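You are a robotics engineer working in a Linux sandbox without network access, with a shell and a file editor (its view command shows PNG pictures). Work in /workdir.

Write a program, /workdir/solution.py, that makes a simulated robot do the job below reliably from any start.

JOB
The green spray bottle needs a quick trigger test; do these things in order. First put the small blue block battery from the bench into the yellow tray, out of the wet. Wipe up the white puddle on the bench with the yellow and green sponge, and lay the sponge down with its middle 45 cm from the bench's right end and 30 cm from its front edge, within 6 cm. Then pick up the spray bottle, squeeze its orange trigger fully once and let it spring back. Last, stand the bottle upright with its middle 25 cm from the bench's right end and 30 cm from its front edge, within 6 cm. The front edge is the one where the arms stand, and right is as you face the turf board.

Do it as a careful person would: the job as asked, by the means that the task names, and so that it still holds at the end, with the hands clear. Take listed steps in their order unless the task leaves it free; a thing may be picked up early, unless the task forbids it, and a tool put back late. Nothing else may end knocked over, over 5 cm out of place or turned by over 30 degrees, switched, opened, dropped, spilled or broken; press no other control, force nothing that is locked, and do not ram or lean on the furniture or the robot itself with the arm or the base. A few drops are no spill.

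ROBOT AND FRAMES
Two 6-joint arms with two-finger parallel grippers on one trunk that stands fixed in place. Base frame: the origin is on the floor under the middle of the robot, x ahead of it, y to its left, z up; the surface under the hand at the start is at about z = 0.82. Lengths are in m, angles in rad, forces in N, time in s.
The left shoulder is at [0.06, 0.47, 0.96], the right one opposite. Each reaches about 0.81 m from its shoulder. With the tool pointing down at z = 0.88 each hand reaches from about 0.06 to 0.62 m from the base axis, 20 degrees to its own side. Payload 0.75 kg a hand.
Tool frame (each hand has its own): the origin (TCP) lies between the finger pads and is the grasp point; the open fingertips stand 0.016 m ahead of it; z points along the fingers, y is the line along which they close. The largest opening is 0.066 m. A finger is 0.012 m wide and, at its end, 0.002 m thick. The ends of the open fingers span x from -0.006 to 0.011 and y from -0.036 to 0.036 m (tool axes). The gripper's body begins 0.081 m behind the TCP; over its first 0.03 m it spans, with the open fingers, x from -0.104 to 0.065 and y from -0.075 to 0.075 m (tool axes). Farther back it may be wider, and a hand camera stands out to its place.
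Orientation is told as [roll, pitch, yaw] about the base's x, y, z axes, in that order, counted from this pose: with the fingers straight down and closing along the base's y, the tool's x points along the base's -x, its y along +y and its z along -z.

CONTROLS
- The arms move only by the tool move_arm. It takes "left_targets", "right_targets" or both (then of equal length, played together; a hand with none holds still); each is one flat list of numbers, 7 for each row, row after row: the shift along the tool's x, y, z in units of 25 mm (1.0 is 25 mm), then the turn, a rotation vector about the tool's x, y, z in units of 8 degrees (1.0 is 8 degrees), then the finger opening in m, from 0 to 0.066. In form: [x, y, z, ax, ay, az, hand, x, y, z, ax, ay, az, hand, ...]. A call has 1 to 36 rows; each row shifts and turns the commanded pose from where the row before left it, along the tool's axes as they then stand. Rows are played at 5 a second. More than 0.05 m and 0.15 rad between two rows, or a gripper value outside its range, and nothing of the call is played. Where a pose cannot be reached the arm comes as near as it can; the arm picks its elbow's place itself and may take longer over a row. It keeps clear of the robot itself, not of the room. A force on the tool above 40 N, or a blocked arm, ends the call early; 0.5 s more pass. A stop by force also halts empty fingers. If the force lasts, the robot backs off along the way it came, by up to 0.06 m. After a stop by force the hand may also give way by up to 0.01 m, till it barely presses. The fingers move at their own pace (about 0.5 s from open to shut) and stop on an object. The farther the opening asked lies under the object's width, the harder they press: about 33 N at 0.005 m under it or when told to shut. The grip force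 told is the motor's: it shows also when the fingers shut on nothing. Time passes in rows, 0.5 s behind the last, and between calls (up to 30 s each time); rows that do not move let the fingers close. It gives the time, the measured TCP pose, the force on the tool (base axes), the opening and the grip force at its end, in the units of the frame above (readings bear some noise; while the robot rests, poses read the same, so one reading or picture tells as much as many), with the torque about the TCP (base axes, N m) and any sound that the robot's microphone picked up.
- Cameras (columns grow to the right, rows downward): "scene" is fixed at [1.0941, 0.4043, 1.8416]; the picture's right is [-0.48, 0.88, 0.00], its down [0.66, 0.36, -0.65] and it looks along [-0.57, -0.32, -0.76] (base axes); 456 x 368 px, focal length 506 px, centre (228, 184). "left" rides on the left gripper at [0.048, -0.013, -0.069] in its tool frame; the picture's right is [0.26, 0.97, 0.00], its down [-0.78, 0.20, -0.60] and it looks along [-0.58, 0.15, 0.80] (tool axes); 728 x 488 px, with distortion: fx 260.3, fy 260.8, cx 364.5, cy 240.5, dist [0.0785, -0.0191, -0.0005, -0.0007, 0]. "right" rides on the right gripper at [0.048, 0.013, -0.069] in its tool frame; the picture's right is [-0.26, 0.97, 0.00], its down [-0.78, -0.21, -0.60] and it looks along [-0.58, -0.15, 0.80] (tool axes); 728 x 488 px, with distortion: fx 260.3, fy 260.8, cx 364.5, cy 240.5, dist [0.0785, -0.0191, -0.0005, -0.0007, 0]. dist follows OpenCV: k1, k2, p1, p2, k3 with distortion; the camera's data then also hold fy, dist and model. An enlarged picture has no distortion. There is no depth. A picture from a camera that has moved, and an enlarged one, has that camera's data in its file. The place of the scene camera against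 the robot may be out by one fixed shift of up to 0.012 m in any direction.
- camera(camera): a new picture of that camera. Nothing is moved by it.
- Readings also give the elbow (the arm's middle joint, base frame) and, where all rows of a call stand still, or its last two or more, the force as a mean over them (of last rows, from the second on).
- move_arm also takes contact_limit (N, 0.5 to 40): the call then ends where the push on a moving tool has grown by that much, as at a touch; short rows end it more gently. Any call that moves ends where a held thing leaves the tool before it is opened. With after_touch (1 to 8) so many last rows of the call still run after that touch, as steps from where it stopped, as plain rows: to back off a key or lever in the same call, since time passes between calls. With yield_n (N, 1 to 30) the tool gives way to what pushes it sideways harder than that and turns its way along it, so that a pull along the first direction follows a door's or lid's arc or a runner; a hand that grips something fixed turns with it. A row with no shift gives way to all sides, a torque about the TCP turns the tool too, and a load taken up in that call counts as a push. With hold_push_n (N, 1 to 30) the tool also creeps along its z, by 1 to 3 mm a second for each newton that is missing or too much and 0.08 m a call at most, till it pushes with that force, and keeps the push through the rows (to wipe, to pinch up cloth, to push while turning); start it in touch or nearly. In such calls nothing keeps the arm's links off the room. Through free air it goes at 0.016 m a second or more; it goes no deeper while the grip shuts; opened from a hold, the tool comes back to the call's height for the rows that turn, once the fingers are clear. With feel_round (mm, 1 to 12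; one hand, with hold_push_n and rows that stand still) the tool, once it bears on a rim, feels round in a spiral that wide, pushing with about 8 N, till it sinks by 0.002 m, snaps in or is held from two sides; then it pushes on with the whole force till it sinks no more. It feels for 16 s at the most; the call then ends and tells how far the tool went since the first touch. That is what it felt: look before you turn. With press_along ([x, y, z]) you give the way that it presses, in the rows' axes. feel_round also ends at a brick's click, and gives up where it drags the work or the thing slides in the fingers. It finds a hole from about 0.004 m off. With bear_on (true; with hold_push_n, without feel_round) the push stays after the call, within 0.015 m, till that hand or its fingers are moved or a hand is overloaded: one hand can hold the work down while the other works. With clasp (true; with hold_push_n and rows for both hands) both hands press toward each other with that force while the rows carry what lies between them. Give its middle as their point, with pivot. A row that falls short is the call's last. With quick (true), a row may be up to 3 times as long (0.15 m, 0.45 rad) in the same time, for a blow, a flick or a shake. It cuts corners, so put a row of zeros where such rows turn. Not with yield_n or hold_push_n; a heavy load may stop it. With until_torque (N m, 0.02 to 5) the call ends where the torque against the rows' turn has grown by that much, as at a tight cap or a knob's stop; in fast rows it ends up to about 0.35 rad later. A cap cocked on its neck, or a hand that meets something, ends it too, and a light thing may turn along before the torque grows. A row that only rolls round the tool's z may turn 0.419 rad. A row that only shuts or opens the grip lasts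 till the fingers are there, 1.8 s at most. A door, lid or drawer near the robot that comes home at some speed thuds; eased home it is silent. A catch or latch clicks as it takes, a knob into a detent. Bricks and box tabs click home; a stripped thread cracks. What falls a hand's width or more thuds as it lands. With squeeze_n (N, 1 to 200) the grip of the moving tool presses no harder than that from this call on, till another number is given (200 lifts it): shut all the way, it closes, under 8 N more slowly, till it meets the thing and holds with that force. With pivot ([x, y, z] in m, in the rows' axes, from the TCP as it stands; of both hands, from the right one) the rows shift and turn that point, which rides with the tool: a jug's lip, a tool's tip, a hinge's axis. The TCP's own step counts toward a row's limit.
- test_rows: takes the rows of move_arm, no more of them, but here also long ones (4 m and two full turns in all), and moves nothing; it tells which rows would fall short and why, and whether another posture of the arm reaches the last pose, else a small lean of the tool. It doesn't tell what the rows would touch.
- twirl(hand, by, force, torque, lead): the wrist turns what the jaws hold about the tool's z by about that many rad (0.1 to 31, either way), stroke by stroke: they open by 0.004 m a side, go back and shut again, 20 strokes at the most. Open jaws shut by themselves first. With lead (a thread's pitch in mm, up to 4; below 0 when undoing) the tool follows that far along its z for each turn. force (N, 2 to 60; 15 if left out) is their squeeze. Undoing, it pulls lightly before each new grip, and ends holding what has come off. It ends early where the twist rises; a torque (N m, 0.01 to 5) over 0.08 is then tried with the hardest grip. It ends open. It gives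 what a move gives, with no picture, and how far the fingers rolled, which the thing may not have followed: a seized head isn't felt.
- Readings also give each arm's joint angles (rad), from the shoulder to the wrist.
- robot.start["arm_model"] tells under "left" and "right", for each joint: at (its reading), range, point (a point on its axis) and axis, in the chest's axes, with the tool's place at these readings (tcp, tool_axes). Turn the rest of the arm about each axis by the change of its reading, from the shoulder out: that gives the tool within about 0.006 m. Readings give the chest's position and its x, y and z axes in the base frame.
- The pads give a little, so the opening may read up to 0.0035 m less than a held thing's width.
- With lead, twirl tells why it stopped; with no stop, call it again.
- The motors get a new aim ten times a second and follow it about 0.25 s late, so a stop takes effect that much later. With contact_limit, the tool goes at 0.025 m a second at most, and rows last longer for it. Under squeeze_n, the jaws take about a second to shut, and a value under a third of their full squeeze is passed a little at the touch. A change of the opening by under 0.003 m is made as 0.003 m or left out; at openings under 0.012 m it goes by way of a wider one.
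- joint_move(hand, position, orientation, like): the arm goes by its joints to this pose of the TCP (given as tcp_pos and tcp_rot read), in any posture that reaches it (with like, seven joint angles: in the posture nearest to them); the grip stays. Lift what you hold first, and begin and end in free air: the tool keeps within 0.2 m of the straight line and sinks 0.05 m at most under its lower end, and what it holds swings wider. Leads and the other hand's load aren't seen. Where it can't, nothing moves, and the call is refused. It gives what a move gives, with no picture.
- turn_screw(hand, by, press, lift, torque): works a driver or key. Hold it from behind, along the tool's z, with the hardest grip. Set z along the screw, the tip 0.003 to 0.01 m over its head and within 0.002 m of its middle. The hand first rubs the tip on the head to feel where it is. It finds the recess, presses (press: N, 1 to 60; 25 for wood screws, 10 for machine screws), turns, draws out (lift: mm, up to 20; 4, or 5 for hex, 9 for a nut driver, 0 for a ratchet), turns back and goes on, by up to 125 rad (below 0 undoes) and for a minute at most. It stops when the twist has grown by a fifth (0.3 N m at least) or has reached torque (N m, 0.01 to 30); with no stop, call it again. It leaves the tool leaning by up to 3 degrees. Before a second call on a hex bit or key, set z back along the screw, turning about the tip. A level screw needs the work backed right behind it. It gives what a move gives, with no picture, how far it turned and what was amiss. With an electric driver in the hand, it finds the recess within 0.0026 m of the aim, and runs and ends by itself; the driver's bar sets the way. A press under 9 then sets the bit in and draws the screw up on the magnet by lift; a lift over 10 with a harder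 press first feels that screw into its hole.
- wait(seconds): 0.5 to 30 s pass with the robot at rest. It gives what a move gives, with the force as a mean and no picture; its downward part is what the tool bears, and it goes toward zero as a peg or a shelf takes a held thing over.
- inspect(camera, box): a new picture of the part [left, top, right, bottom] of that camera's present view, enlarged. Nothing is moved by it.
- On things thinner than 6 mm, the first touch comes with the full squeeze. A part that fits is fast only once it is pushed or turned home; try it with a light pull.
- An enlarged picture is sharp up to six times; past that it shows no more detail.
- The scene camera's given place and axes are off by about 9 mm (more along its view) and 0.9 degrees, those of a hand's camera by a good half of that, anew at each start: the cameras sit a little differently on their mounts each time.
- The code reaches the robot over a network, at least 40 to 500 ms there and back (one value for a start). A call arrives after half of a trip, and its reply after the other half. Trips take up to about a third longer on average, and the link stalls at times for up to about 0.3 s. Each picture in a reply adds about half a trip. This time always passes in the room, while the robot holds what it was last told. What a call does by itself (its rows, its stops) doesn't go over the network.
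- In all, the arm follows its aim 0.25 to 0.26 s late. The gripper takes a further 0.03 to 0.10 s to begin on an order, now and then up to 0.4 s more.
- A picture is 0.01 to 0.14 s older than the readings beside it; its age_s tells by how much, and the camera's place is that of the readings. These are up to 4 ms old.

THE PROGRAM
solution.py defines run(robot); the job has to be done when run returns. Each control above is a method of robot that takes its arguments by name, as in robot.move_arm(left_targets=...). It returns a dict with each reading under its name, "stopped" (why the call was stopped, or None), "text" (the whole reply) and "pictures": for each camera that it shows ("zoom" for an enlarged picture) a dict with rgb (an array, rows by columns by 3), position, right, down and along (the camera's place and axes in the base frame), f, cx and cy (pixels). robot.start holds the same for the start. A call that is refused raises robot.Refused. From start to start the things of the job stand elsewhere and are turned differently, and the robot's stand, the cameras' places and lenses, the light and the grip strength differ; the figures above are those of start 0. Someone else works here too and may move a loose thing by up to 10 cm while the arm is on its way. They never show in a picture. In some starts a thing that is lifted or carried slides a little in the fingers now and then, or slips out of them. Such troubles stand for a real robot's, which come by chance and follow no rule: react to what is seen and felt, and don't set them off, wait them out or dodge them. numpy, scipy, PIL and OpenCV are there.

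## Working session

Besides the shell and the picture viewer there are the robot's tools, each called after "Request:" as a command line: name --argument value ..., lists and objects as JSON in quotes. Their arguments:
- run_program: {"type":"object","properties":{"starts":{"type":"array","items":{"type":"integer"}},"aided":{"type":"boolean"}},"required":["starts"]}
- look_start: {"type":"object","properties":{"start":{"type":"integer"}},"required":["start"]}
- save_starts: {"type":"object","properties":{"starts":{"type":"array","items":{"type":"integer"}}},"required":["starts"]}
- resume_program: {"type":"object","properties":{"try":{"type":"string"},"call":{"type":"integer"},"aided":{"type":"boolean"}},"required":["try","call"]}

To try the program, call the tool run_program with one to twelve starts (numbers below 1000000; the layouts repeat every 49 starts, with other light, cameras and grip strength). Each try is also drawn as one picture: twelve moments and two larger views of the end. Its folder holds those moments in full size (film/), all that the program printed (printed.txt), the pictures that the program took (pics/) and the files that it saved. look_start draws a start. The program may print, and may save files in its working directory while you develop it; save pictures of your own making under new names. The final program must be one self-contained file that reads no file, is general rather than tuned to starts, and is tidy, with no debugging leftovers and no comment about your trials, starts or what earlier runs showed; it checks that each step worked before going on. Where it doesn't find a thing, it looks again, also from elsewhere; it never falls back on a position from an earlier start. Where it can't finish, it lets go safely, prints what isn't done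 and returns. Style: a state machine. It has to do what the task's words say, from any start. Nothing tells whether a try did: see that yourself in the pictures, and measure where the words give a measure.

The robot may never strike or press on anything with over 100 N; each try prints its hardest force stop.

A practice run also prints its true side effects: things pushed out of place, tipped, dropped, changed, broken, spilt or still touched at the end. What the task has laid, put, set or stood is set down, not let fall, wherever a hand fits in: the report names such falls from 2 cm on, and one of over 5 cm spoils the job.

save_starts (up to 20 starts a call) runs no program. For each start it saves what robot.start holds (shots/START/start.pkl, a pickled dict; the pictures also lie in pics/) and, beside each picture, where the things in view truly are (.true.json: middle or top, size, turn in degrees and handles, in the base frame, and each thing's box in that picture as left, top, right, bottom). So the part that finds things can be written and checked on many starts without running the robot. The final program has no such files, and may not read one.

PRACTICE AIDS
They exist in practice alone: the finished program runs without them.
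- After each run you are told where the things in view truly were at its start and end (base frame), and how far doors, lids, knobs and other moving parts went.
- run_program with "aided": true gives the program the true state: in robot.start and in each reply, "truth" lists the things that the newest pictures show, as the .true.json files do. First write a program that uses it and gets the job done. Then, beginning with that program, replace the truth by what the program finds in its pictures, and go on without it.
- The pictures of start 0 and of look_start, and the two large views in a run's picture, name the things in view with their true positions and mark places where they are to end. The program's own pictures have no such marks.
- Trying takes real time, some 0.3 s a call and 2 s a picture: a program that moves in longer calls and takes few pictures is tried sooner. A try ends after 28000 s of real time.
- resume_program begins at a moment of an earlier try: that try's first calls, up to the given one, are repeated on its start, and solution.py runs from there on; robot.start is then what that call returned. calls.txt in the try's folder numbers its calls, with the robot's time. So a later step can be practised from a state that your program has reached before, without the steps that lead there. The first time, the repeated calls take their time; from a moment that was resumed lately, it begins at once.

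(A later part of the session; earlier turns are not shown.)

```bash
cd /workdir; cat src/60_job.py
```

```text
# ---------------------------------------------------------------- the job

STEPS = ('put the battery into the tray', 'wipe up the puddle', 'lay the sponge in its place',
         'squeeze the trigger', 'stand the bottle in its place')
STOW, WIPE, LAY, SQUEEZE, STAND = STEPS
MIDDLES = {'battery': (0.0, 0.0, 0.008), 'sponge': (0.0, 0.0, 0.016), 'bottle': (0.0, 0.0, 0.2)}
# Points on the bench at which the hands look first, and those at which they look when something is missing.
LOOKOUTS = ((0.27, -0.3), (0.52, -0.14), (0.36, -0.04), (0.27, 0.16), (0.53, 0.22))
MORE_LOOKOUTS = ((0.48, -0.35), (0.3, -0.18), (0.6, 0.0), (0.45, 0.08), (0.4, 0.36))
GOAL_LIMIT = 0.047
SPONGE_GRIP = 0.044
SHALLOW_HOLD = 0.202
WIPE_PRESS = 0.005
RELAY_COST = 100
MOST_VISITS = 10

Held = namedtuple('Held', 'hand name grip')


def chosen(choice, what):
    if choice is None:
        raise Setback(f'no way was found to {what}')
    return choice.result


class Job:
    """A state machine: each state is a method that does one step, checks it and returns the next state."""

    def __init__(self, robot):
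        self.robot, self.bench = robot, Bench()
        self.left, self.right = Hand(robot, 'left'), Hand(robot, 'right')
        self.left.twin, self.right.twin = self.right, self.left
        self.done = set()
        self.held = None

    def run(self):
        visits, state = Counter(), self.rise
        while state:
            visits[state] += 1
            if state != self.choose and visits[state] > MOST_VISITS:
                state = self.finish
            try:
                state = state()
            except (Setback, self.robot.Refused) as setback:
                print(f'{state.__name__}: {setback}')
                note('SETBACK', state.__name__, setback)
                state = None if state == self.finish else self.recover
        for step in STEPS:
            if step not in self.done:
                print('not done:', step)

    # ------------------------------------------------------------ moving and looking

    def holds(self, hand):
        return self.held is not None and self.held.hand is hand

    def go(self, hand, pose, pace=0.03):
        """Takes a hand, with what it holds, round the obstacles to a pose."""
        load, without = (), []
        if self.holds(hand):
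            load, without, pace = load_of(self.held.name, self.held.grip), [self.held.name], min(pace, 0.018)
        Planner(hand, self.bench.blocks(without) + hand.twin.blocks(), hand.width, load).go(pose, pace)

    def park(self, hand):
        """Takes an empty hand to its own side, high above the bench."""
        shoulder = hand.linkage.shoulder
        pose = Pose([0.27, 0.85 * shoulder[1], 1.12], tool_axes(-0.7 * shoulder[1], 0.2))
        bent_up = hand.linkage.solve(hand.read)[3] < 0
        if not bent_up and np.linalg.norm(hand.pose.p - pose.p) > 0.05:
            self.go(hand, pose)
        if bent_up or not hand.aim_known:
            hand.swing(pose)

    def withdraw(self, hand):
        """Opens a hand, draws it back from whatever it is at, and parks it."""
        if hand.opening < OPEN:
            hand.grip(OPEN)
        if 'sponge' in self.bench.things and np.linalg.norm(hand.pose.p - self.bench.things['sponge'].p) < 0.055:
            self.leave_sponge(hand)
        pose = hand.pose
        if abs(pose.R[2, 2]) < 0.35:
            hand.creep(pose.backed(0.05), 0.01)
            hand.move(pose.backed(0.14))
        elif pose.p[2] < 1.06:
            ways = (pose.above(0.05), pose.raised(0.05), pose.backed(0.05))
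            hand.creep(max(ways, key=lambda way: min(0.0, hand.linkage.slack(way))), 0.01)
        self.park(hand)

    def view(self, hand):
        """A hand's view without what it holds."""
        view = hand.look()
        if self.holds(hand):
            view.hide(KINDS[self.held.name].shape, (self.held.grip * hand.mount).inverse(), 8)
        return view

    def look_at(self, hand, point, far):
        self.go(hand, chosen(plan_lookout(self.bench, hand, point, far), 'look at the bench there'))
        return self.view(hand)

    def look_for_wet(self, hand):
        views = []
        for far in (0.36, 0.25, 0.47):
            views.append(self.look_at(hand, self.bench.wet.mean(axis=0), far))
            wet = self.bench.still_wet(views)
            if wet is not None:
                return wet
        raise Setback('the wiped place is not in sight')

    def locate(self, hand, name, view=None):
        """Measures a thing and the hand's error anew; tells whether the thing is about where it was taken to be."""
        view, known, period = view or self.view(hand), self.bench.things[name], KINDS[name].period
        found = [sight(view, name, known.p, 0.03, known.yaw + np.radians([-12, 0, 12]), 0.03)]
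        found = list(filter(None, found + sightings(view, name, 0.03)))
        if not found:
            raise Setback(f'the {name} is not in sight')
        best = max(found, key=lambda sighting: sighting.score)
        hand.error += best.correction
        view.tool = nudged(view.tool, best.correction)
        turned = wrap(best.pose.yaw - known.yaw, period)
        self.bench.things[name] = Pose(best.pose.p, turn_z(known.yaw + turned))
        note('locate', name, best.pose.p[:2], 'moved', 1000*(best.pose.p - known.p)[:2], np.degrees(turned), 'score', best.score, 'err', 1000*hand.error[:3], np.degrees(hand.error[3:]))
        return np.linalg.norm(best.pose.p - known.p) < 0.025 and abs(turned) < 0.25

    def approach(self, hand, name, stations):
        """Goes through poses given in a thing's frame and looks from each; tells whether the thing stayed put."""
        self.park(hand.twin)
        self.go(hand, self.bench.things[name] * stations[0])
        for station in stations[1:]:
            if not self.locate(hand, name):
                break
            hand.creep(self.bench.things[name] * station, 0.01)
        else:
            if self.locate(hand, name):
                return True
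        hand.move(hand.pose.above(0.05), pace=0.015)
        return False

    def take(self, hand, name, opening, width):
        """Shuts the jaws on a thing and lifts it a little."""
        hand.grip(opening)
        if not hand.holding or abs(hand.width - width) > 0.009:
            raise Setback(f'the jaws missed the {name}')
        grip = self.bench.things[name].inverse() * hand.pose
        self.held = Held(hand, name, grip if name == 'battery' else squared(grip))
        hand.creep(hand.pose.raised(0.025), 0.008)
        del self.bench.things[name]
        self.check_grip()

    def check_grip(self):
        """Sees how the thing now sits in the fingers; the sponge, squashed out of shape, is only felt."""
        hand, name, grip = self.held
        if not hand.holding:
            raise Setback(f'the {name} has left the fingers')
        if name == 'sponge':
            return
        view, fits = hand.look(), []
        for guess in (grip, grip.raised(0.016) if name == 'bottle' else squared(grip)):
            pose, share = fit_free(view, KINDS[name].shape, hand.pose * guess.inverse(), MIDDLES[name], 0.015)
            fits.append((share, pose.inverse() * hand.pose))
        share, seen = max(fits, key=lambda fit: fit[0])
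        shift = np.linalg.norm(seen.inverse()(MIDDLES[name]) - grip.inverse()(MIDDLES[name]))
        note('in hand', name, share, 1000*(seen.inverse()(MIDDLES[name]) - grip.inverse()(MIDDLES[name])), np.degrees(turn_vector(grip.R.T @ seen.R)))
        if share > (0.5 if shift > 0.007 or seen.angle_to(grip) > 0.15 else 0.7):
            self.held = Held(hand, name, seen)
            if name == 'bottle' and grip(FINGERTIP)[2] < SHALLOW_HOLD <= seen(FINGERTIP)[2]:
                raise Setback('the bottle has slid down in the fingers')

    def set_down(self, place):
        """Carries what is held to a place on the bench, sets it down there, lets go and sees where it is."""
        hand, name, _ = self.held
        self.go(hand, (place * self.held.grip).raised(0.025))
        self.check_grip()
        hand.touch_down(place * self.held.grip)
        self.bench.things[name] = place
        self.let_go(OPEN)
        self.locate(hand, name)

    def let_go(self, opening):
        """Opens the jaws and draws the hand off the thing, so that the camera sees it."""
        hand, name, _ = self.held
        hand.grip(opening)
        self.held = None
        if name == 'sponge':
            self.leave_sponge(hand)
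        elif name == 'battery':
            hand.creep(hand.pose.raised(0.045), 0.012)
        hand.creep(hand.pose.backed(0.065), 0.012)

    def leave_sponge(self, hand):
        """Lifts the open jaws off the sponge. If they are askew it sticks: they shut over it to feel for that."""
        pose = start = hand.pose
        for roll in np.radians([4, -4, 8, -8, 0]):
            hand.creep(pose.raised(0.034))
            hand.grip(SPONGE_GRIP)
            stuck = hand.holding
            note('leave sponge', stuck, hand.width)
            if stuck:
                pose = Pose(start.p, turn(roll * heading(start.azimuth)) @ start.R)
                hand.creep(pose, floor=np.inf)
            hand.grip(OPEN)
            if not stuck:
                return
        raise Setback('the sponge sticks between the fingers')

    # ------------------------------------------------------------ states

    def rise(self):
        """Takes both hands straight up, over everything that stands on the bench."""
        for hand in (self.left, self.right):
            hand.creep(hand.pose.raised(max(0.0, 1.11 - hand.pose.p[2])), 0.012)
        return self.survey

    def survey(self):
        """Looks the bench over with both hands, and again from elsewhere for what has not been found."""
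        bench = self.bench
        found = {name: [] for name in KINDS if name != 'battery' or STOW not in self.done}
        views = {self.right: [], self.left: []}
        for points in (lambda: LOOKOUTS, lambda: self.hints(set(found) - set(bench.things)), lambda: MORE_LOOKOUTS):
            for point in sorted(points(), key=lambda point: point[1]):
                hand = self.left if point[1] > 0.03 else self.right
                self.park(hand.twin)
                lookout = plan_lookout(bench, hand, point, 0.36)
                if lookout:
                    self.go(hand, lookout.result)
                    views[hand].append(hand.look())
                    for name in found:
                        found[name] += sightings(views[hand][-1], name, 0.06)
            groups = {name: agreeing(found[name], KINDS[name].period) for name in found}
            errors, things = adjust(views, {name: group for name, group in groups.items() if group}, 0.06)
            for hand, error in errors.items():
                hand.error += error
            bench.update(things, views[self.right] + views[self.left])
            note('survey', {k: np.round([*p.p[:2], np.degrees(p.yaw)], 3).tolist() for k, p in things.items()}, [len(g) for k, g in groups.items()], bench.front, bench.right, bench.wet is not None and (len(bench.wet), bench.wet.mean(0)[:2].round(3).tolist()), [h.error[2:3].round(4).tolist() + np.degrees(h.error[3:]).round(1).tolist() + [h.mount_found] for h in views])
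            if 'battery' in found and 'tray' in things and bench.battery_in_tray(views[self.right] + views[self.left]):
                self.done.add(STOW)
                del found['battery']
                things.pop('battery', None)
            if len(things) == len(found) and bench.wet is not None:
                return self.review
        raise Setback('not everything has been found')

    def hints(self, names):
        """Where the scene camera sees the things that the hands have not found."""
        view = View(self.robot.camera(camera='scene')['pictures']['scene'])
        return [sighting.pose.p for name in names for sighting in sightings(view, name, 0.01)[:1]]

    def review(self):
        """Goes by the survey as to what lies in its place; with nothing left to do, the job is at its end."""
        for before, step, name in ((WIPE, LAY, 'sponge'), (SQUEEZE, STAND, 'bottle')):
            self.done.discard(step)
            if before in self.done and self.bench.off_goal(name) < GOAL_LIMIT:
                self.done.add(step)
        return self.finish if self.done == set(STEPS) else self.choose

    def choose(self):
        """Picks the next step from what is done and what is in hand."""
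        name = self.held and self.held.name
        if name == 'battery':
            return self.stow_battery if self.holds(self.left) else self.hand_on
        if name == 'sponge':
            return self.lay_sponge if WIPE in self.done else self.wipe
        if name == 'bottle':
            if LAY not in self.done:
                return self.put_bottle_aside
            return self.stand_bottle if SQUEEZE in self.done else self.squeeze_trigger
        for step, state in ((STOW, self.pick_battery), (LAY, self.pick_sponge), (STAND, self.pick_bottle)):
            if step not in self.done:
                return state
        return self.survey

    def pick_battery(self):
        bench, left, right = self.bench, self.left, self.right
        if bench.tray_room is None:
            self.park(right)
            view = self.look_at(left, bench.things['tray'].p, 0.22)
            self.locate(left, 'tray', view)
            bench.map_tray([view])
        hand, choice = left, plan_battery(bench, left, lambda grip: plan_tray(bench, left, grip))
        if choice is None or choice.cost > RELAY_COST:
            relay = plan_battery(bench, right, lambda grip: plan_relay(bench, right, left, 'battery', grip))
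            if relay and (choice is None or relay.cost + RELAY_COST < choice.cost):
                hand, choice = right, relay
        if choice is None:
            return self.make_room
        grip, width = choice.result, battery_width(choice.result)
        note('battery plan', hand.side, choice.cost, azl(grip))
        hand.opening = min(OPEN, width + 0.024)
        if not self.approach(hand, 'battery', battery_stations(grip)):
            return self.pick_battery
        hand.settle(bench.things['battery'] * grip, 0.002)
        self.take(hand, 'battery', 0.0, width)
        return self.choose

    def hand_on(self):
        """Lays what is held where the left hand can reach it well."""
        hand, name, grip = self.held
        self.set_down(chosen(plan_relay(self.bench, hand, self.left, name, grip), f'hand the {name} on'))
        return self.choose

    def stow_battery(self):
        bench, hand = self.bench, self.left
        choice = plan_tray(bench, hand, self.held.grip)
        if choice is None:
            return self.hand_on
        note('tray plan', choice.cost, choice.result.p, azl(choice.result))
        battery = choice.result * self.held.grip.inverse()
        far, near, over = tray_stations(choice.result)
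        if not self.approach(hand, 'tray', [far]):
            return self.stow_battery
        hand.creep(bench.things['tray'] * near, 0.01)
        with suppress(Setback):
            if not self.locate(hand, 'tray'):
                return self.stow_battery
        hand.creep(bench.things['tray'] * over, 0.01)
        self.check_grip()
        hand.touch_down(bench.things['tray'] * battery * self.held.grip)
        self.let_go(hand.width + 0.01)
        hand.opening = OPEN
        view = self.look_at(hand, bench.things['tray'].p, 0.22)
        self.locate(hand, 'tray', view)
        if not bench.battery_in_tray([view]):
            raise Setback('the battery is not in the tray')
        self.done.add(STOW)
        return self.choose

    def pick_sponge(self):
        bench, hand = self.bench, self.left

        def later(grip):
            lay = plan_goal(bench, hand, 'sponge', grip)
            return lay if WIPE in self.done else lay and both(lay, plan_strokes(bench, hand, grip))

        choice = plan_sponge(bench, hand, later)
        if choice is None:
            return self.make_room
        entry = choice.result
        note('sponge plan', choice.cost, azl(entry[-1]))
        hand.opening = OPEN
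        if not self.approach(hand, 'sponge', entry[:3]):
            return self.pick_sponge
        sponge = bench.things['sponge']
        hand.settle(sponge * entry[3])
        hand.settle(sponge * entry[4], 0.002)
        hand.creep(sponge * entry[5])
        pushed = sponge.shifted(sponge.R[:, 1] * entry[6].p[1])
        seen, share = fit_free(hand.look(), SPONGE, pushed, MIDDLES['sponge'], 0.01)
        note('sponge entry', share, 1000*pushed.inverse()(seen.p), np.degrees(turn_vector(pushed.R.T @ seen.R)))
        if share < 0.45 or abs(seen.R[2, 1]) > np.radians(3.5):
            raise Setback('a finger has come down on the sponge')
        hand.settle(sponge * entry[6], 0.003)
        bench.things['sponge'] = pushed
        self.take(hand, 'sponge', SPONGE_GRIP, SPONGE_GRIP + 0.002)
        return self.choose

    def wipe(self):
        bench, hand = self.bench, self.held.hand
        choice = plan_strokes(bench, hand, self.held.grip)
        strokes = chosen(choice, 'wipe the puddle')
        note('wipe plan', choice.cost, np.degrees(strokes[0].yaw), [p.p[:2].round(3).tolist() for p in strokes])
        self.go(hand, (strokes[0] * self.held.grip).raised(0.025))
        self.check_grip()
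        grip = self.held.grip
        hand.touch_down(strokes[0] * grip)
        level = min(0.003, hand.pose.p[2] - (strokes[0] * grip).p[2])
        note('pressed', hand.pose.p[2] - (strokes[0] * grip).p[2])
        poses = [(stroke * grip).raised(level) for stroke in strokes]
        for start, end in zip(poses, poses[1:]):
            hand.rub(start, end, WIPE_PRESS)
        hand.creep(hand.pose.raised(0.025), 0.008)
        self.check_grip()
        self.go(hand, (chosen(plan_goal(bench, hand, 'sponge', grip), 'lay the sponge down') * grip).raised(0.025))
        bench.things['sponge'] = hand.pose * grip.inverse()
        wet = self.look_for_wet(hand.twin)
        del bench.things['sponge']
        self.park(hand.twin)
        note('still wet', len(wet))
        if not len(wet):
            bench.dry = True
            self.done.add(WIPE)
            return self.choose
        before, bench.wet = bench.wet, wet
        if len(wet) > 0.8 * len(before):
            raise Setback('the sponge does not take the puddle up')
        return self.choose

    def lay_sponge(self):
        hand, name, grip = self.held
        self.set_down(chosen(plan_goal(self.bench, hand, name, grip), 'lay the sponge down'))
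        if self.bench.off_goal(name) < GOAL_LIMIT:
            self.done.add(LAY)
        return self.choose

    def make_room(self):
        """With no way to a thing, the bottle is put aside; if it stands there already, the arms may stretch farther."""
        if np.linalg.norm(self.bench.things['bottle'].p[:2] - self.bench.aside) > 0.065:
            return self.pick_bottle
        for hand in (self.left, self.right):
            hand.linkage.most_stretch = min(0.99, hand.linkage.most_stretch + 0.01)
        return self.survey

    def pick_bottle(self):
        """Takes the bottle by its head: for the test, to stand it, or to put it aside."""
        bench, hand = self.bench, self.right

        def later(grip):
            stand = plan_goal(bench, hand, 'bottle', grip)
            return stand if SQUEEZE in self.done else stand and both(stand, plan_squeeze(bench, hand, self.left, grip))

        choice = (LAY in self.done and plan_bottle(bench, hand, later)
                  or plan_bottle(bench, hand, lambda grip: plan_aside(bench, hand, grip), range(-24, 25, 8)))
        grip = chosen(choice, 'take the bottle')
        note('bottle plan', choice.cost, azl(grip))
        hand.opening = OPEN
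        if not self.approach(hand, 'bottle', [grip.backed(0.07), grip.backed(0.04)]):
            return self.pick_bottle
        hand.settle(bench.things['bottle'] * grip, 0.002)
        self.take(hand, 'bottle', 0.0, 0.027)
        return self.choose

    def put_bottle_aside(self):
        hand, _, grip = self.held
        self.set_down(chosen(plan_aside(self.bench, hand, grip), 'put the bottle aside'))
        return self.choose

    def squeeze_trigger(self):
        """The right hand holds the bottle up, and the left pinches its trigger against its neck."""
        holder, pincher = self.right, self.left
        choice = plan_squeeze(self.bench, holder, pincher, self.held.grip)
        if choice is None:
            return self.put_bottle_aside
        self.park(pincher)
        self.go(holder, choice.result.raised(0.025 - SQUEEZE_LIFT) * self.held.grip)
        self.check_grip()
        holder.creep(choice.result * self.held.grip, 0.01)
        bottle = holder.pose * self.held.grip.inverse()
        pincher.opening = OPEN
        pincher.swing((bottle * PINCH).backed(0.14))
        for back, radius in ((0.14, 0.05), (0.08, 0.015), (0.048, 0.01), (0.028, 0.01)):
            pincher.creep((bottle * PINCH_ENTRY).backed(back), 0.01)
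            seen, share = fit_free(pincher.look(), BOTTLE, bottle, (0.0, 0.0, 0.17), radius)
            note('pinch look', share, 1000*(seen([0, 0, .17]) - bottle([0, 0, .17])), np.degrees(turn_vector(seen.R @ bottle.R.T)))
            if share < 0.5 or pincher.linkage.slack(seen * PINCH) < -0.005:
                raise Setback('the bottle is not seen where it is held')
            bottle = seen
        pincher.settle((bottle * PINCH_ENTRY).backed(0.028))
        pincher.creep(bottle * PINCH_ENTRY, 0.006)
        pincher.creep(bottle * PINCH)
        clicks = pincher.clicks
        with suppress(Setback):
            pincher.grip(0.0)
        if pincher.clicks == clicks and not 0.04 < pincher.width < 0.0475:
            raise Setback('the trigger has not gone home')
        self.done.add(SQUEEZE)
        self.withdraw(pincher)
        return self.choose

    def stand_bottle(self):
        self.check_grip()
        hand, name, grip = self.held
        hand.creep(hand.pose.raised(BENCH_Z + 0.025 - (hand.pose * grip.inverse()).p[2]), 0.01)
        choice = plan_goal(self.bench, hand, name, grip)
        if choice is None:
            return self.put_bottle_aside
        self.set_down(choice.result)
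        if self.bench.off_goal(name) < GOAL_LIMIT:
            self.done.add(STAND)
        return self.choose

    def recover(self):
        """Frees the hands after a setback, so that the bench can be looked over anew."""
        if self.held and not self.held.hand.holding:
            self.held = None
        for hand in (self.left, self.right):
            hand.mishaps.append(hand.pose)
            if not self.holds(hand):
                self.withdraw(hand)
        return self.put_by if self.held else self.survey

    def put_by(self):
        hand, name, grip = self.held
        thing = hand.pose * grip.inverse()
        choice = plan_placing(self.bench, hand, name, grip, spots_near(thing.p, 0.15, 0.03),
                              lambda yaw: 100 * abs(wrap(yaw - thing.yaw)))
        self.set_down(chosen(choice, f'put the {name} by'))
        return self.survey

    def finish(self):
        """Sets down whatever is still held and takes both hands clear."""
        if self.held and self.held.hand.holding:
            hand, name, grip = self.held
            hand.touch_down(resting(name, hand.pose * grip.inverse(), BENCH_Z) * grip)
        self.held = None
        for hand in (self.left, self.right):
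            self.withdraw(hand)


def run(robot):
    Job(robot).run()
```

```bash
cd /workdir; cat src/10_geometry.py src/20_shapes.py src/40_arm.py
```

```text
from collections import Counter, namedtuple
from contextlib import suppress
from itertools import product

import cv2
import numpy as np
from scipy.spatial import KDTree
from scipy.spatial.transform import Rotation

BENCH_Z = 0.82
UP = np.array([0.0, 0.0, 1.0])
TOOL_DOWN = np.diag([-1.0, 1.0, -1.0])
OPEN = 0.066


class Setback(Exception):
    """A step did not go as planned."""


# ---------------------------------------------------------------- geometry

def turn(vector):
    """Rotation matrix of a rotation vector."""
    return cv2.Rodrigues(np.asarray(vector, float).reshape(3, 1))[0]


def turn_z(angle):
    return turn([0.0, 0.0, angle])


def turn_vector(matrix):
    return Rotation.from_matrix(matrix).as_rotvec()


def wrap(angle, period=2 * np.pi):
    return (angle + period / 2) % period - period / 2


def cross(a, b):
    return np.array([a[1] * b[2] - a[2] * b[1], a[2] * b[0] - a[0] * b[2], a[0] * b[1] - a[1] * b[0]])


def heading(angle):
    return np.array([np.cos(angle), np.sin(angle), 0.0])


def tool_axes(azimuth, lean):
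    """Fingers down, their tips swung out toward azimuth by lean; the jaws close across."""
    return turn_z(azimuth) @ turn([0.0, -lean, 0.0]) @ TOOL_DOWN


class Pose:
    """A place p and axes R."""

    def __init__(self, p, R):
        self.p, self.R = np.array(p, float), np.array(R, float)

    @staticmethod
    def on_bench(x, y, yaw):
        return Pose([x, y, BENCH_Z], turn_z(yaw))

    def __mul__(self, other):
        return Pose(self.p + self.R @ other.p, self.R @ other.R)

    def __call__(self, points):
        return np.asarray(points) @ self.R.T + self.p

    def inverse(self):
        return Pose(-self.R.T @ self.p, self.R.T)

    def shifted(self, shift):
        return Pose(self.p + shift, self.R)

    def backed(self, distance):
        """This pose drawn back along its own z."""
        return self.shifted(-distance * self.R[:, 2])

    def raised(self, height):
        return self.shifted(height * UP)

    def above(self, distance):
        """This pose drawn back halfway between its own z and the vertical."""
        way = UP - self.R[:, 2]
        return self.shifted(distance * way / np.linalg.norm(way))

    def moved(self, values):
        """This pose shifted along the bench and turned about the vertical."""
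        return Pose(self.p + [values[0], values[1], 0.0], turn_z(values[2]) @ self.R)

    def toward(self, other, share):
        return Pose(self.p + share * (other.p - self.p),
                    self.R @ turn(share * turn_vector(self.R.T @ other.R)))

    def angle_to(self, other):
        return float(np.linalg.norm(turn_vector(self.R.T @ other.R)))

    @property
    def yaw(self):
        return float(np.arctan2(self.R[1, 0], self.R[0, 0]))

    @property
    def azimuth(self):
        """The turn about the vertical, told from where the y axis points."""
        return float(np.arctan2(-self.R[0, 1], self.R[1, 1]))


WORLD = Pose(np.zeros(3), np.eye(3))


def nudged(pose, values):
    """A pose shifted by the first three values and turned about its place by the last three."""
    return Pose(pose.p + values[:3], turn(values[3:6]) @ pose.R)


def gap(to, start):
    """The six values by which one pose has to be nudged to reach another."""
    return np.concatenate([to.p - start.p, turn_vector(to.R @ start.R.T)])


def box(x, y, z):
    return np.array([[a, b, c] for a in x for b in y for c in z], float)


def lattice(x, y, z, step=0.02):
    """Points that fill a box."""
    return box(*(np.linspace(low, high, int(np.ceil((high - low) / step)) + 1) for low, high in (x, y, z)))


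def rounded(length, width, radius, heights, steps=5):
    """Corners of a rectangle with round corners at each of the heights."""
    angles = np.linspace(0, np.pi / 2, steps)
    quarter = [(length / 2 - radius * (1 - np.cos(a)), width / 2 - radius * (1 - np.sin(a))) for a in angles]
    return np.array([[sx * x, sy * y, z] for x, y in quarter for sx in (1, -1) for sy in (1, -1) for z in heights])


def oval(length, width, heights, power=2.0, steps=20):
    angles = np.linspace(0, 2 * np.pi, steps, endpoint=False)
    c, s = np.cos(angles), np.sin(angles)
    x = length / 2 * np.sign(c) * np.abs(c) ** (2 / power)
    y = width / 2 * np.sign(s) * np.abs(s) ** (2 / power)
    return np.array([[a, b, z] for a, b in zip(x, y) for z in heights])


def slab(profile, width):
    """An (x, z) outline drawn out along y."""
    return np.array([[x, y, z] for x, z in profile for y in (-width / 2, width / 2)])


# ---------------------------------------------------------------- shapes
# A shape is a list of convex parts (colour, corners). Its origin is on the bench under its middle.

BATTERY = [('print', box((-0.0223, 0.0223), (-0.013, 0.013), (0.0, 0.017)))]
TRAY = [('yellow', box((-0.075, 0.075), (-0.06, 0.06), (0.0, 0.04)))]
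SPONGE = [('yellow', rounded(0.0945, 0.064, 0.0085, (0.002, 0.025))),
          ('green', rounded(0.0945, 0.064, 0.0085, (0.026, 0.0315)))]
# The bottle's x runs from its neck toward the nozzle.
BOTTLE = [('green', np.vstack([oval(0.0816, 0.051, (0.003, 0.079), 2.6), oval(0.072, 0.0475, (0.091,), 2.4),
                               oval(0.0256, 0.0256, (0.138,))])),
          ('green', oval(0.027, 0.027, (0.135, 0.162))),
          ('orange', oval(0.033, 0.033, (0.162, 0.181))),
          ('orange', oval(0.0217, 0.0217, (0.181, 0.1945))),
          ('orange', slab([(0.0395, 0.202), (0.0317, 0.200), (0.0424, 0.1735), (0.0472, 0.1735)], 0.0128)),
          ('orange', slab([(0.0472, 0.1735), (0.0424, 0.1735), (0.0396, 0.1555), (0.0438, 0.1555)], 0.0128)),
          ('white', slab([(0.044, 0.225), (-0.0233, 0.2215), (-0.030, 0.217), (-0.035, 0.205), (-0.018, 0.192),
                          (0.012, 0.1945), (0.044, 0.204)], 0.023)),
          ('white', slab([(-0.035, 0.205), (-0.040, 0.186), (-0.034, 0.1805), (-0.018, 0.192)], 0.023)),
          ('orange', box((0.045, 0.058), (-0.0075, 0.0075), (0.207, 0.222)))]

# The colour to look for, the height and the size of that colour's patch, and the turn after which it looks the same.
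Kind = namedtuple('Kind', 'shape colour height size period')
KINDS = {'battery': Kind(BATTERY, 'blue', 0.012, 0.03, np.pi), 'tray': Kind(TRAY, 'yellow', 0.02, 0.125, np.pi),
         'sponge': Kind(SPONGE, 'green', 0.03, 0.072, np.pi), 'bottle': Kind(BOTTLE, 'green', 0.07, 0.08, 2 * np.pi)}

# A finger, in the tool's frame, with its pad at y = 0.
BLADE = np.vstack([box((-0.0025, 0.0074), (0.0001, 0.0019), (0.0176,)), box((-0.0211, 0.0217), (0.0052,), (-0.035,)),
                   box((-0.02, 0.0181), (0.0249,), (-0.035,))])
FINGER_ROOT = np.vstack([BLADE[4:], box((-0.028, 0.028), (0.006, 0.027), (-0.046, -0.058)),
                         box((-0.02, 0.02), (0.008, 0.027), (-0.078,))])


def fingers(opening, parts=(BLADE, FINGER_ROOT)):
    """The two fingers as a shape in the tool's frame."""
    return [('dark', (part + [0, opening / 2, 0]) * [1, side, 1]) for side in (1, -1) for part in parts]


FINGERTIP = np.array([0.0074, 0.0, 0.0176])
GRIPPER_BODY = np.vstack([lattice((-0.033, 0.033), (-0.075, 0.075), (-0.1, -0.078), 0.023),
                          lattice((-0.11, -0.05), (-0.025, 0.025), (-0.14, -0.085), 0.028),
                          lattice((0.045, 0.068), (-0.03, 0.03), (-0.095, -0.068), 0.028)])


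def finger_points(opening):
    """Points along the edges of both fingers."""
    blade = [BLADE[tip] + share * (BLADE[root] - BLADE[tip])
             for tip, root in ((0, 4), (2, 5), (1, 6), (3, 7)) for share in (0.0, 0.25, 0.5, 0.75)]
    return np.vstack([corners for _, corners in fingers(opening, (np.array(blade), FINGER_ROOT))])


# ---------------------------------------------------------------- arms

class Linkage:
    """The reach of one arm: where its elbow and wrist lie for a pose of the tool."""

    def __init__(self, model, chest):
        points = chest(model['point'])
        self.shoulder = points[1]
        self.upper = np.linalg.norm(points[3] - points[1])
        self.fore = np.linalg.norm(points[5] - points[3])
        self.hand = np.linalg.norm(chest(model['tcp']) - points[5])
        self.range = np.array(model['range'])
        self.most_stretch = 0.965
        self.joints = list(zip(points, np.array(model['axis']) @ chest.R.T, model['at']))

    def jacobian(self, angles, point):
        """How a point of the tool shifts and turns with each of the six joints that move."""
        frame, columns = WORLD, []
        for (pivot, axis, zero), angle in zip(self.joints, angles):
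            pivot, axis = frame(pivot), frame.R @ axis
            columns.append(np.concatenate([cross(axis, point - pivot), axis]))
            rotation = turn(axis * (angle - zero))
            frame = Pose(pivot - rotation @ pivot, rotation) * frame
        return np.delete(columns, 2, axis=0).T

    def bearing(self, point):
        return float(np.arctan2(point[1] - self.shoulder[1], point[0] - self.shoulder[0]))

    def stretch(self, pose):
        """How straight the arm is, from 0 to 1."""
        return float(np.linalg.norm(pose.backed(self.hand).p - self.shoulder) / (self.upper + self.fore))

    def solve(self, pose):
        """Elbow, wrist, and the wrist's twist, bend and roll."""
        y, z = pose.R[:, 1], pose.R[:, 2]
        wrist = pose.p - self.hand * z
        span = wrist - self.shoulder
        length = np.linalg.norm(span)
        out = heading(self.bearing(wrist))
        cosine = (self.upper ** 2 + length ** 2 - self.fore ** 2) / (2 * self.upper * length)
        rise = np.arctan2(span[2], span @ out) + np.arccos(np.clip(cosine, -1, 1))
        elbow = self.shoulder + self.upper * (np.cos(rise) * out + np.sin(rise) * UP)
        forearm = (wrist - elbow) / np.linalg.norm(wrist - elbow)
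        side = np.array([-out[1], out[0], 0.0])
        below = cross(side, forearm)
        sign = 1.0 if z @ below >= 0 else -1.0
        bend = sign * np.arccos(np.clip(z @ forearm, -1, 1))
        twist = np.arctan2(sign * (z @ side), sign * (z @ below))
        hinge = np.cos(twist) * side - np.sin(twist) * below
        roll = np.arctan2(cross(hinge, y) @ z, hinge @ y)
        return elbow, wrist, twist, bend, roll

    def slack(self, pose):
        """How far the pose lies within reach, roughly in metres; below zero it is out of reach."""
        _, wrist, _, bend, roll = self.solve(pose)
        return min((self.most_stretch - self.stretch(pose)) * (self.upper + self.fore),
                   np.linalg.norm((wrist - self.shoulder)[:2]) - 0.12,
                   0.2 * (self.range[5, 1] - 0.04 - bend), 0.2 * (abs(bend) - 0.2),
                   0.2 * (self.range[6, 1] - 0.06 - abs(roll)))

    def between(self, start, end):
        """The way from one pose to another as a function of 0..1; the wrist turns the way its range allows."""
        swing = wrap(end.azimuth - start.azimuth)
        rolled = self.solve(end)[4] - self.solve(start)[4]
        if abs(rolled + swing - wrap(self.bearing(end.p) - self.bearing(start.p))) > np.pi:
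            swing -= np.sign(swing) * 2 * np.pi
        rest = turn_vector((turn_z(swing) @ start.R).T @ end.R)
        angle = abs(swing) + np.linalg.norm(rest)
        return (lambda share: Pose(start.p + share * (end.p - start.p),
                                   turn_z(share * swing) @ start.R @ turn(share * rest))), angle


class Hand:
    """One hand: what it was told, what it reads, and by how much it truly lies off its readings."""

    def __init__(self, robot, side):
        self.robot, self.side, self.twin = robot, side, None
        chest = Pose(robot.start['chest position'], np.array(robot.start['chest axes']).T)
        self.linkage = Linkage(robot.start['arm_model'][side], chest)
        self.reply = robot.start
        self.aim = self.read
        self.opening = OPEN
        view = View(robot.start['pictures'][side])
        self.mount, self.mount_found, self.wood = self.read.inverse() * view.camera, False, view.wood
        self.error = np.zeros(6)
        self.aim_known = True
        self.mishaps = []
        self.clicks = 0
        # By how much each joint's aim has to lead it against friction, going down and going up in angle.
        self.lead = np.array([[-0.0025, -0.018, -0.011, -0.004, -0.006, -0.003],
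                              [0.003, 0.015, 0.004, 0.003, 0.002, 0.003]])

    @property
    def read(self):
        rot = Rotation.from_euler('xyz', self.reply[self.side + '_tcp_rot']).as_matrix()
        return Pose(self.reply[self.side + '_tcp_pos'], rot @ TOOL_DOWN)

    @property
    def width(self):
        return float(self.reply[self.side + '_grip_width'])

    @property
    def holding(self):
        return self.width > 0.01 and self.reply[self.side + '_gripper_force'] > 1.5

    @property
    def pose(self):
        """The best guess at the tool's true pose."""
        return nudged(self.read, self.error)

    def as_read(self, pose):
        return nudged(pose, -self.error)

    def blocks(self):
        """This gripper and its forearm as obstacles for the other arm."""
        elbow, wrist = self.linkage.solve(self.read)[:2]
        return [block(self.pose, (-0.1, -0.075, -self.linkage.hand), (0.065, 0.075, -0.075))] + [
            block(WORLD, point - 0.04, point + 0.04) for point in np.linspace(wrist, elbow, 4)]

    def play(self, aims):
        """Plays one row for each aim, and goes on after a stop that was a false alarm."""
        alarms = 0
        while aims:
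            batch, rows = aims[:36], []
            for last, aim in zip([self.aim] + batch, batch):
                step = last.inverse() * aim
                rows += [*(step.p / 0.025), *(turn_vector(step.R) / np.radians(8)), self.opening]
            reply = self.robot.move_arm(**{self.side + '_targets': [float(x) for x in rows]})
            stopped, played = self._arrived(reply, batch[-1]), len(batch)
            if stopped:
                alarms += 1
                if alarms > 8 or not self._false_alarm(stopped):
                    raise Setback(f'the {self.side} arm {stopped}')
                nearest = np.argmin([np.linalg.norm(aim.p - self.aim.p) for aim in batch])
                played = min(nearest + 2, len(batch))
            aims = (self.steps(self.aim, aims[played - 1], 0.02) if stopped else []) + aims[played:]

    def _arrived(self, reply, aim):
        """Takes over a reply; gives why the arm was stopped, if it was."""
        self.reply = self.twin.reply = reply
        self.aim = aim
        self.clicks += 'heard: click' in reply['text']
        for hand in (self, self.twin):
            if reply['stopped'] or f'{hand.side} hand out of reach' in reply['text']:
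                hand.aim, hand.aim_known = hand.read, False
        return reply['stopped']

    def _false_alarm(self, stopped):
        """Near its full stretch the arm's own friction reads as a large force, and foam may seem to slip."""
        return self.holding if 'left the tool' in stopped else 'force' in stopped and self.linkage.stretch(self.read) > 0.935

    def steps(self, start, end, pace):
        way, angle = self.linkage.between(start, end)
        count = max(1, int(np.ceil(max(np.linalg.norm(end.p - start.p) / pace, angle / min(0.13, 8 * pace)))))
        return [way((k + 1) / count) for k in range(count)]

    def move(self, *poses, pace=0.03):
        """Goes through the poses; pace is the length of a row."""
        aims = [self.aim]
        for pose in poses:
            aims += self.steps(aims[-1], self.as_read(pose), pace)
        self.play(aims[1:])

    def swing(self, pose):
        """Goes to a pose by the joints, which lets the wrist pass through its straight position."""
        wanted = self.as_read(pose)
        like = list(self.reply[self.side + '_joint angles'][:4]) + list(self.linkage.solve(wanted)[2:])
        reply = self.robot.joint_move(
            hand=self.side, position=wanted.p.tolist(), like=[float(angle) for angle in like],
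            orientation=Rotation.from_matrix(wanted.R @ TOOL_DOWN).as_euler('xyz').tolist())
        self.aim_known = True
        if self._arrived(reply, wanted):
            raise Setback(f"the {self.side} arm {reply['stopped']}")

    def creep(self, pose, pace=0.005, floor=-np.inf):
        """Goes a short way exactly, each joint aiming ahead by its friction; above the floor that is learnt anew."""
        wanted, read = self.as_read(pose), self.read
        jacobian = self.linkage.jacobian(self.reply[self.side + '_joint angles'], read.p)
        inverse = np.linalg.pinv(jacobian, 0.004)
        travel, lag = inverse @ gap(wanted, read), inverse @ gap(self.aim, read)
        way = (travel > 0).astype(int)
        lead = self.lead.copy()
        lead[:, 1] -= 0.15 * max(0.0, np.linalg.norm((read.p - self.linkage.shoulder)[:2]) - 0.3) ** 2
        ahead = jacobian @ np.where(np.abs(travel) > 0.001, lead[way, range(6)], np.clip(lag, *lead))
        aims = [read] + self.steps(read, wanted, pace)
        aims.insert(-1, aims[-2].toward(aims[-1], 0.7))
        aims = [nudged(aim, ahead) for aim in aims]
        self.play(self.steps(self.aim, aims[0], 0.04) + aims[1:])
        if self.pose.p[2] > floor:
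            moved, lag = inverse @ gap(self.read, read), inverse @ gap(self.aim, self.read)
            for k in np.flatnonzero(np.abs(travel) > 0.002):
                stuck = moved[k] / travel[k] < 0.3
                miss = np.clip(lag[k] + stuck * 0.004 * np.sign(travel[k]) - lead[way[k], k], -0.016, 0.016)
                self.lead[:, k] += miss * np.where(np.arange(2) == way[k], 0.55, 0.0 if stuck else 0.25)

    def settle(self, pose, tolerance=0.0013, pace=0.005, floor=-np.inf):
        for _ in range(3):
            self.creep(pose, pace, floor)
            if np.abs(self.pose.p - pose.p).max() < tolerance:
                break

    def touch_down(self, pose):
        """Lowers what is held onto what lies under it, expected at pose, till the hand no longer follows its aim."""
        self.settle(pose.raised(0.015), 0.003, 0.008, pose.p[2] + 0.009)
        self.creep(pose.raised(0.006), 0.004, np.inf)
        for height in np.arange(-0.001, -0.035, -0.007):
            before = self.pose.p[2]
            self.creep(pose.raised(height), 0.004, np.inf)
            if before - self.pose.p[2] < 0.004 and self.pose.p[2] - pose.p[2] - height > 0.004:
                self.play([self.aim.raised(0.005)])
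                return
        raise Setback('nothing was felt under the hand')

    def rub(self, start, end, press):
        """Slides what is held along the bench, with the aim so far under it that the arm presses lightly."""
        count = int(np.linalg.norm(end.p - start.p) / 0.035) + 1
        for share in np.arange(1, count + 1) / count:
            self.creep(start.toward(end, share).raised(-press), 0.008, end.p[2] + 0.005)
            note('stroke', 1000*(self.pose.p - start.toward(end, share).p))

    def grip(self, opening):
        self.opening = float(np.clip(opening, 0.0, OPEN))
        self.play([self.aim] * 3)

    def look(self):
        """A new view from this hand's camera, with the fingers masked out."""
        view = View(self.robot.camera(camera=self.side)['pictures'][self.side], self.wood)
        if not self.mount_found:
            self._find_mount(view)
        view.tool, view.mount = self.pose, self.mount
        view.hide(fingers(self.width), self.mount.inverse(), 3)
        return view

    def _find_mount(self, view):
        """Sees from the fingers' outlines where the camera truly sits on the hand."""
        given, seen = self.mount, view.seen
        view.hide(fingers(self.width, [FINGER_ROOT]), given.inverse(), 30)
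        fit = fit_edges(view, fingers(self.width, [BLADE]), lambda values: nudged(given, values).inverse(),
                        [0.005] * 6, (35, 25, 16, 10, 6, 4, 4))
        view.seen = seen
        if fit.share > 0.7 and len(fit.edges[0]) > 100:
            self.mount, self.mount_found = nudged(given, fit.values), True
```

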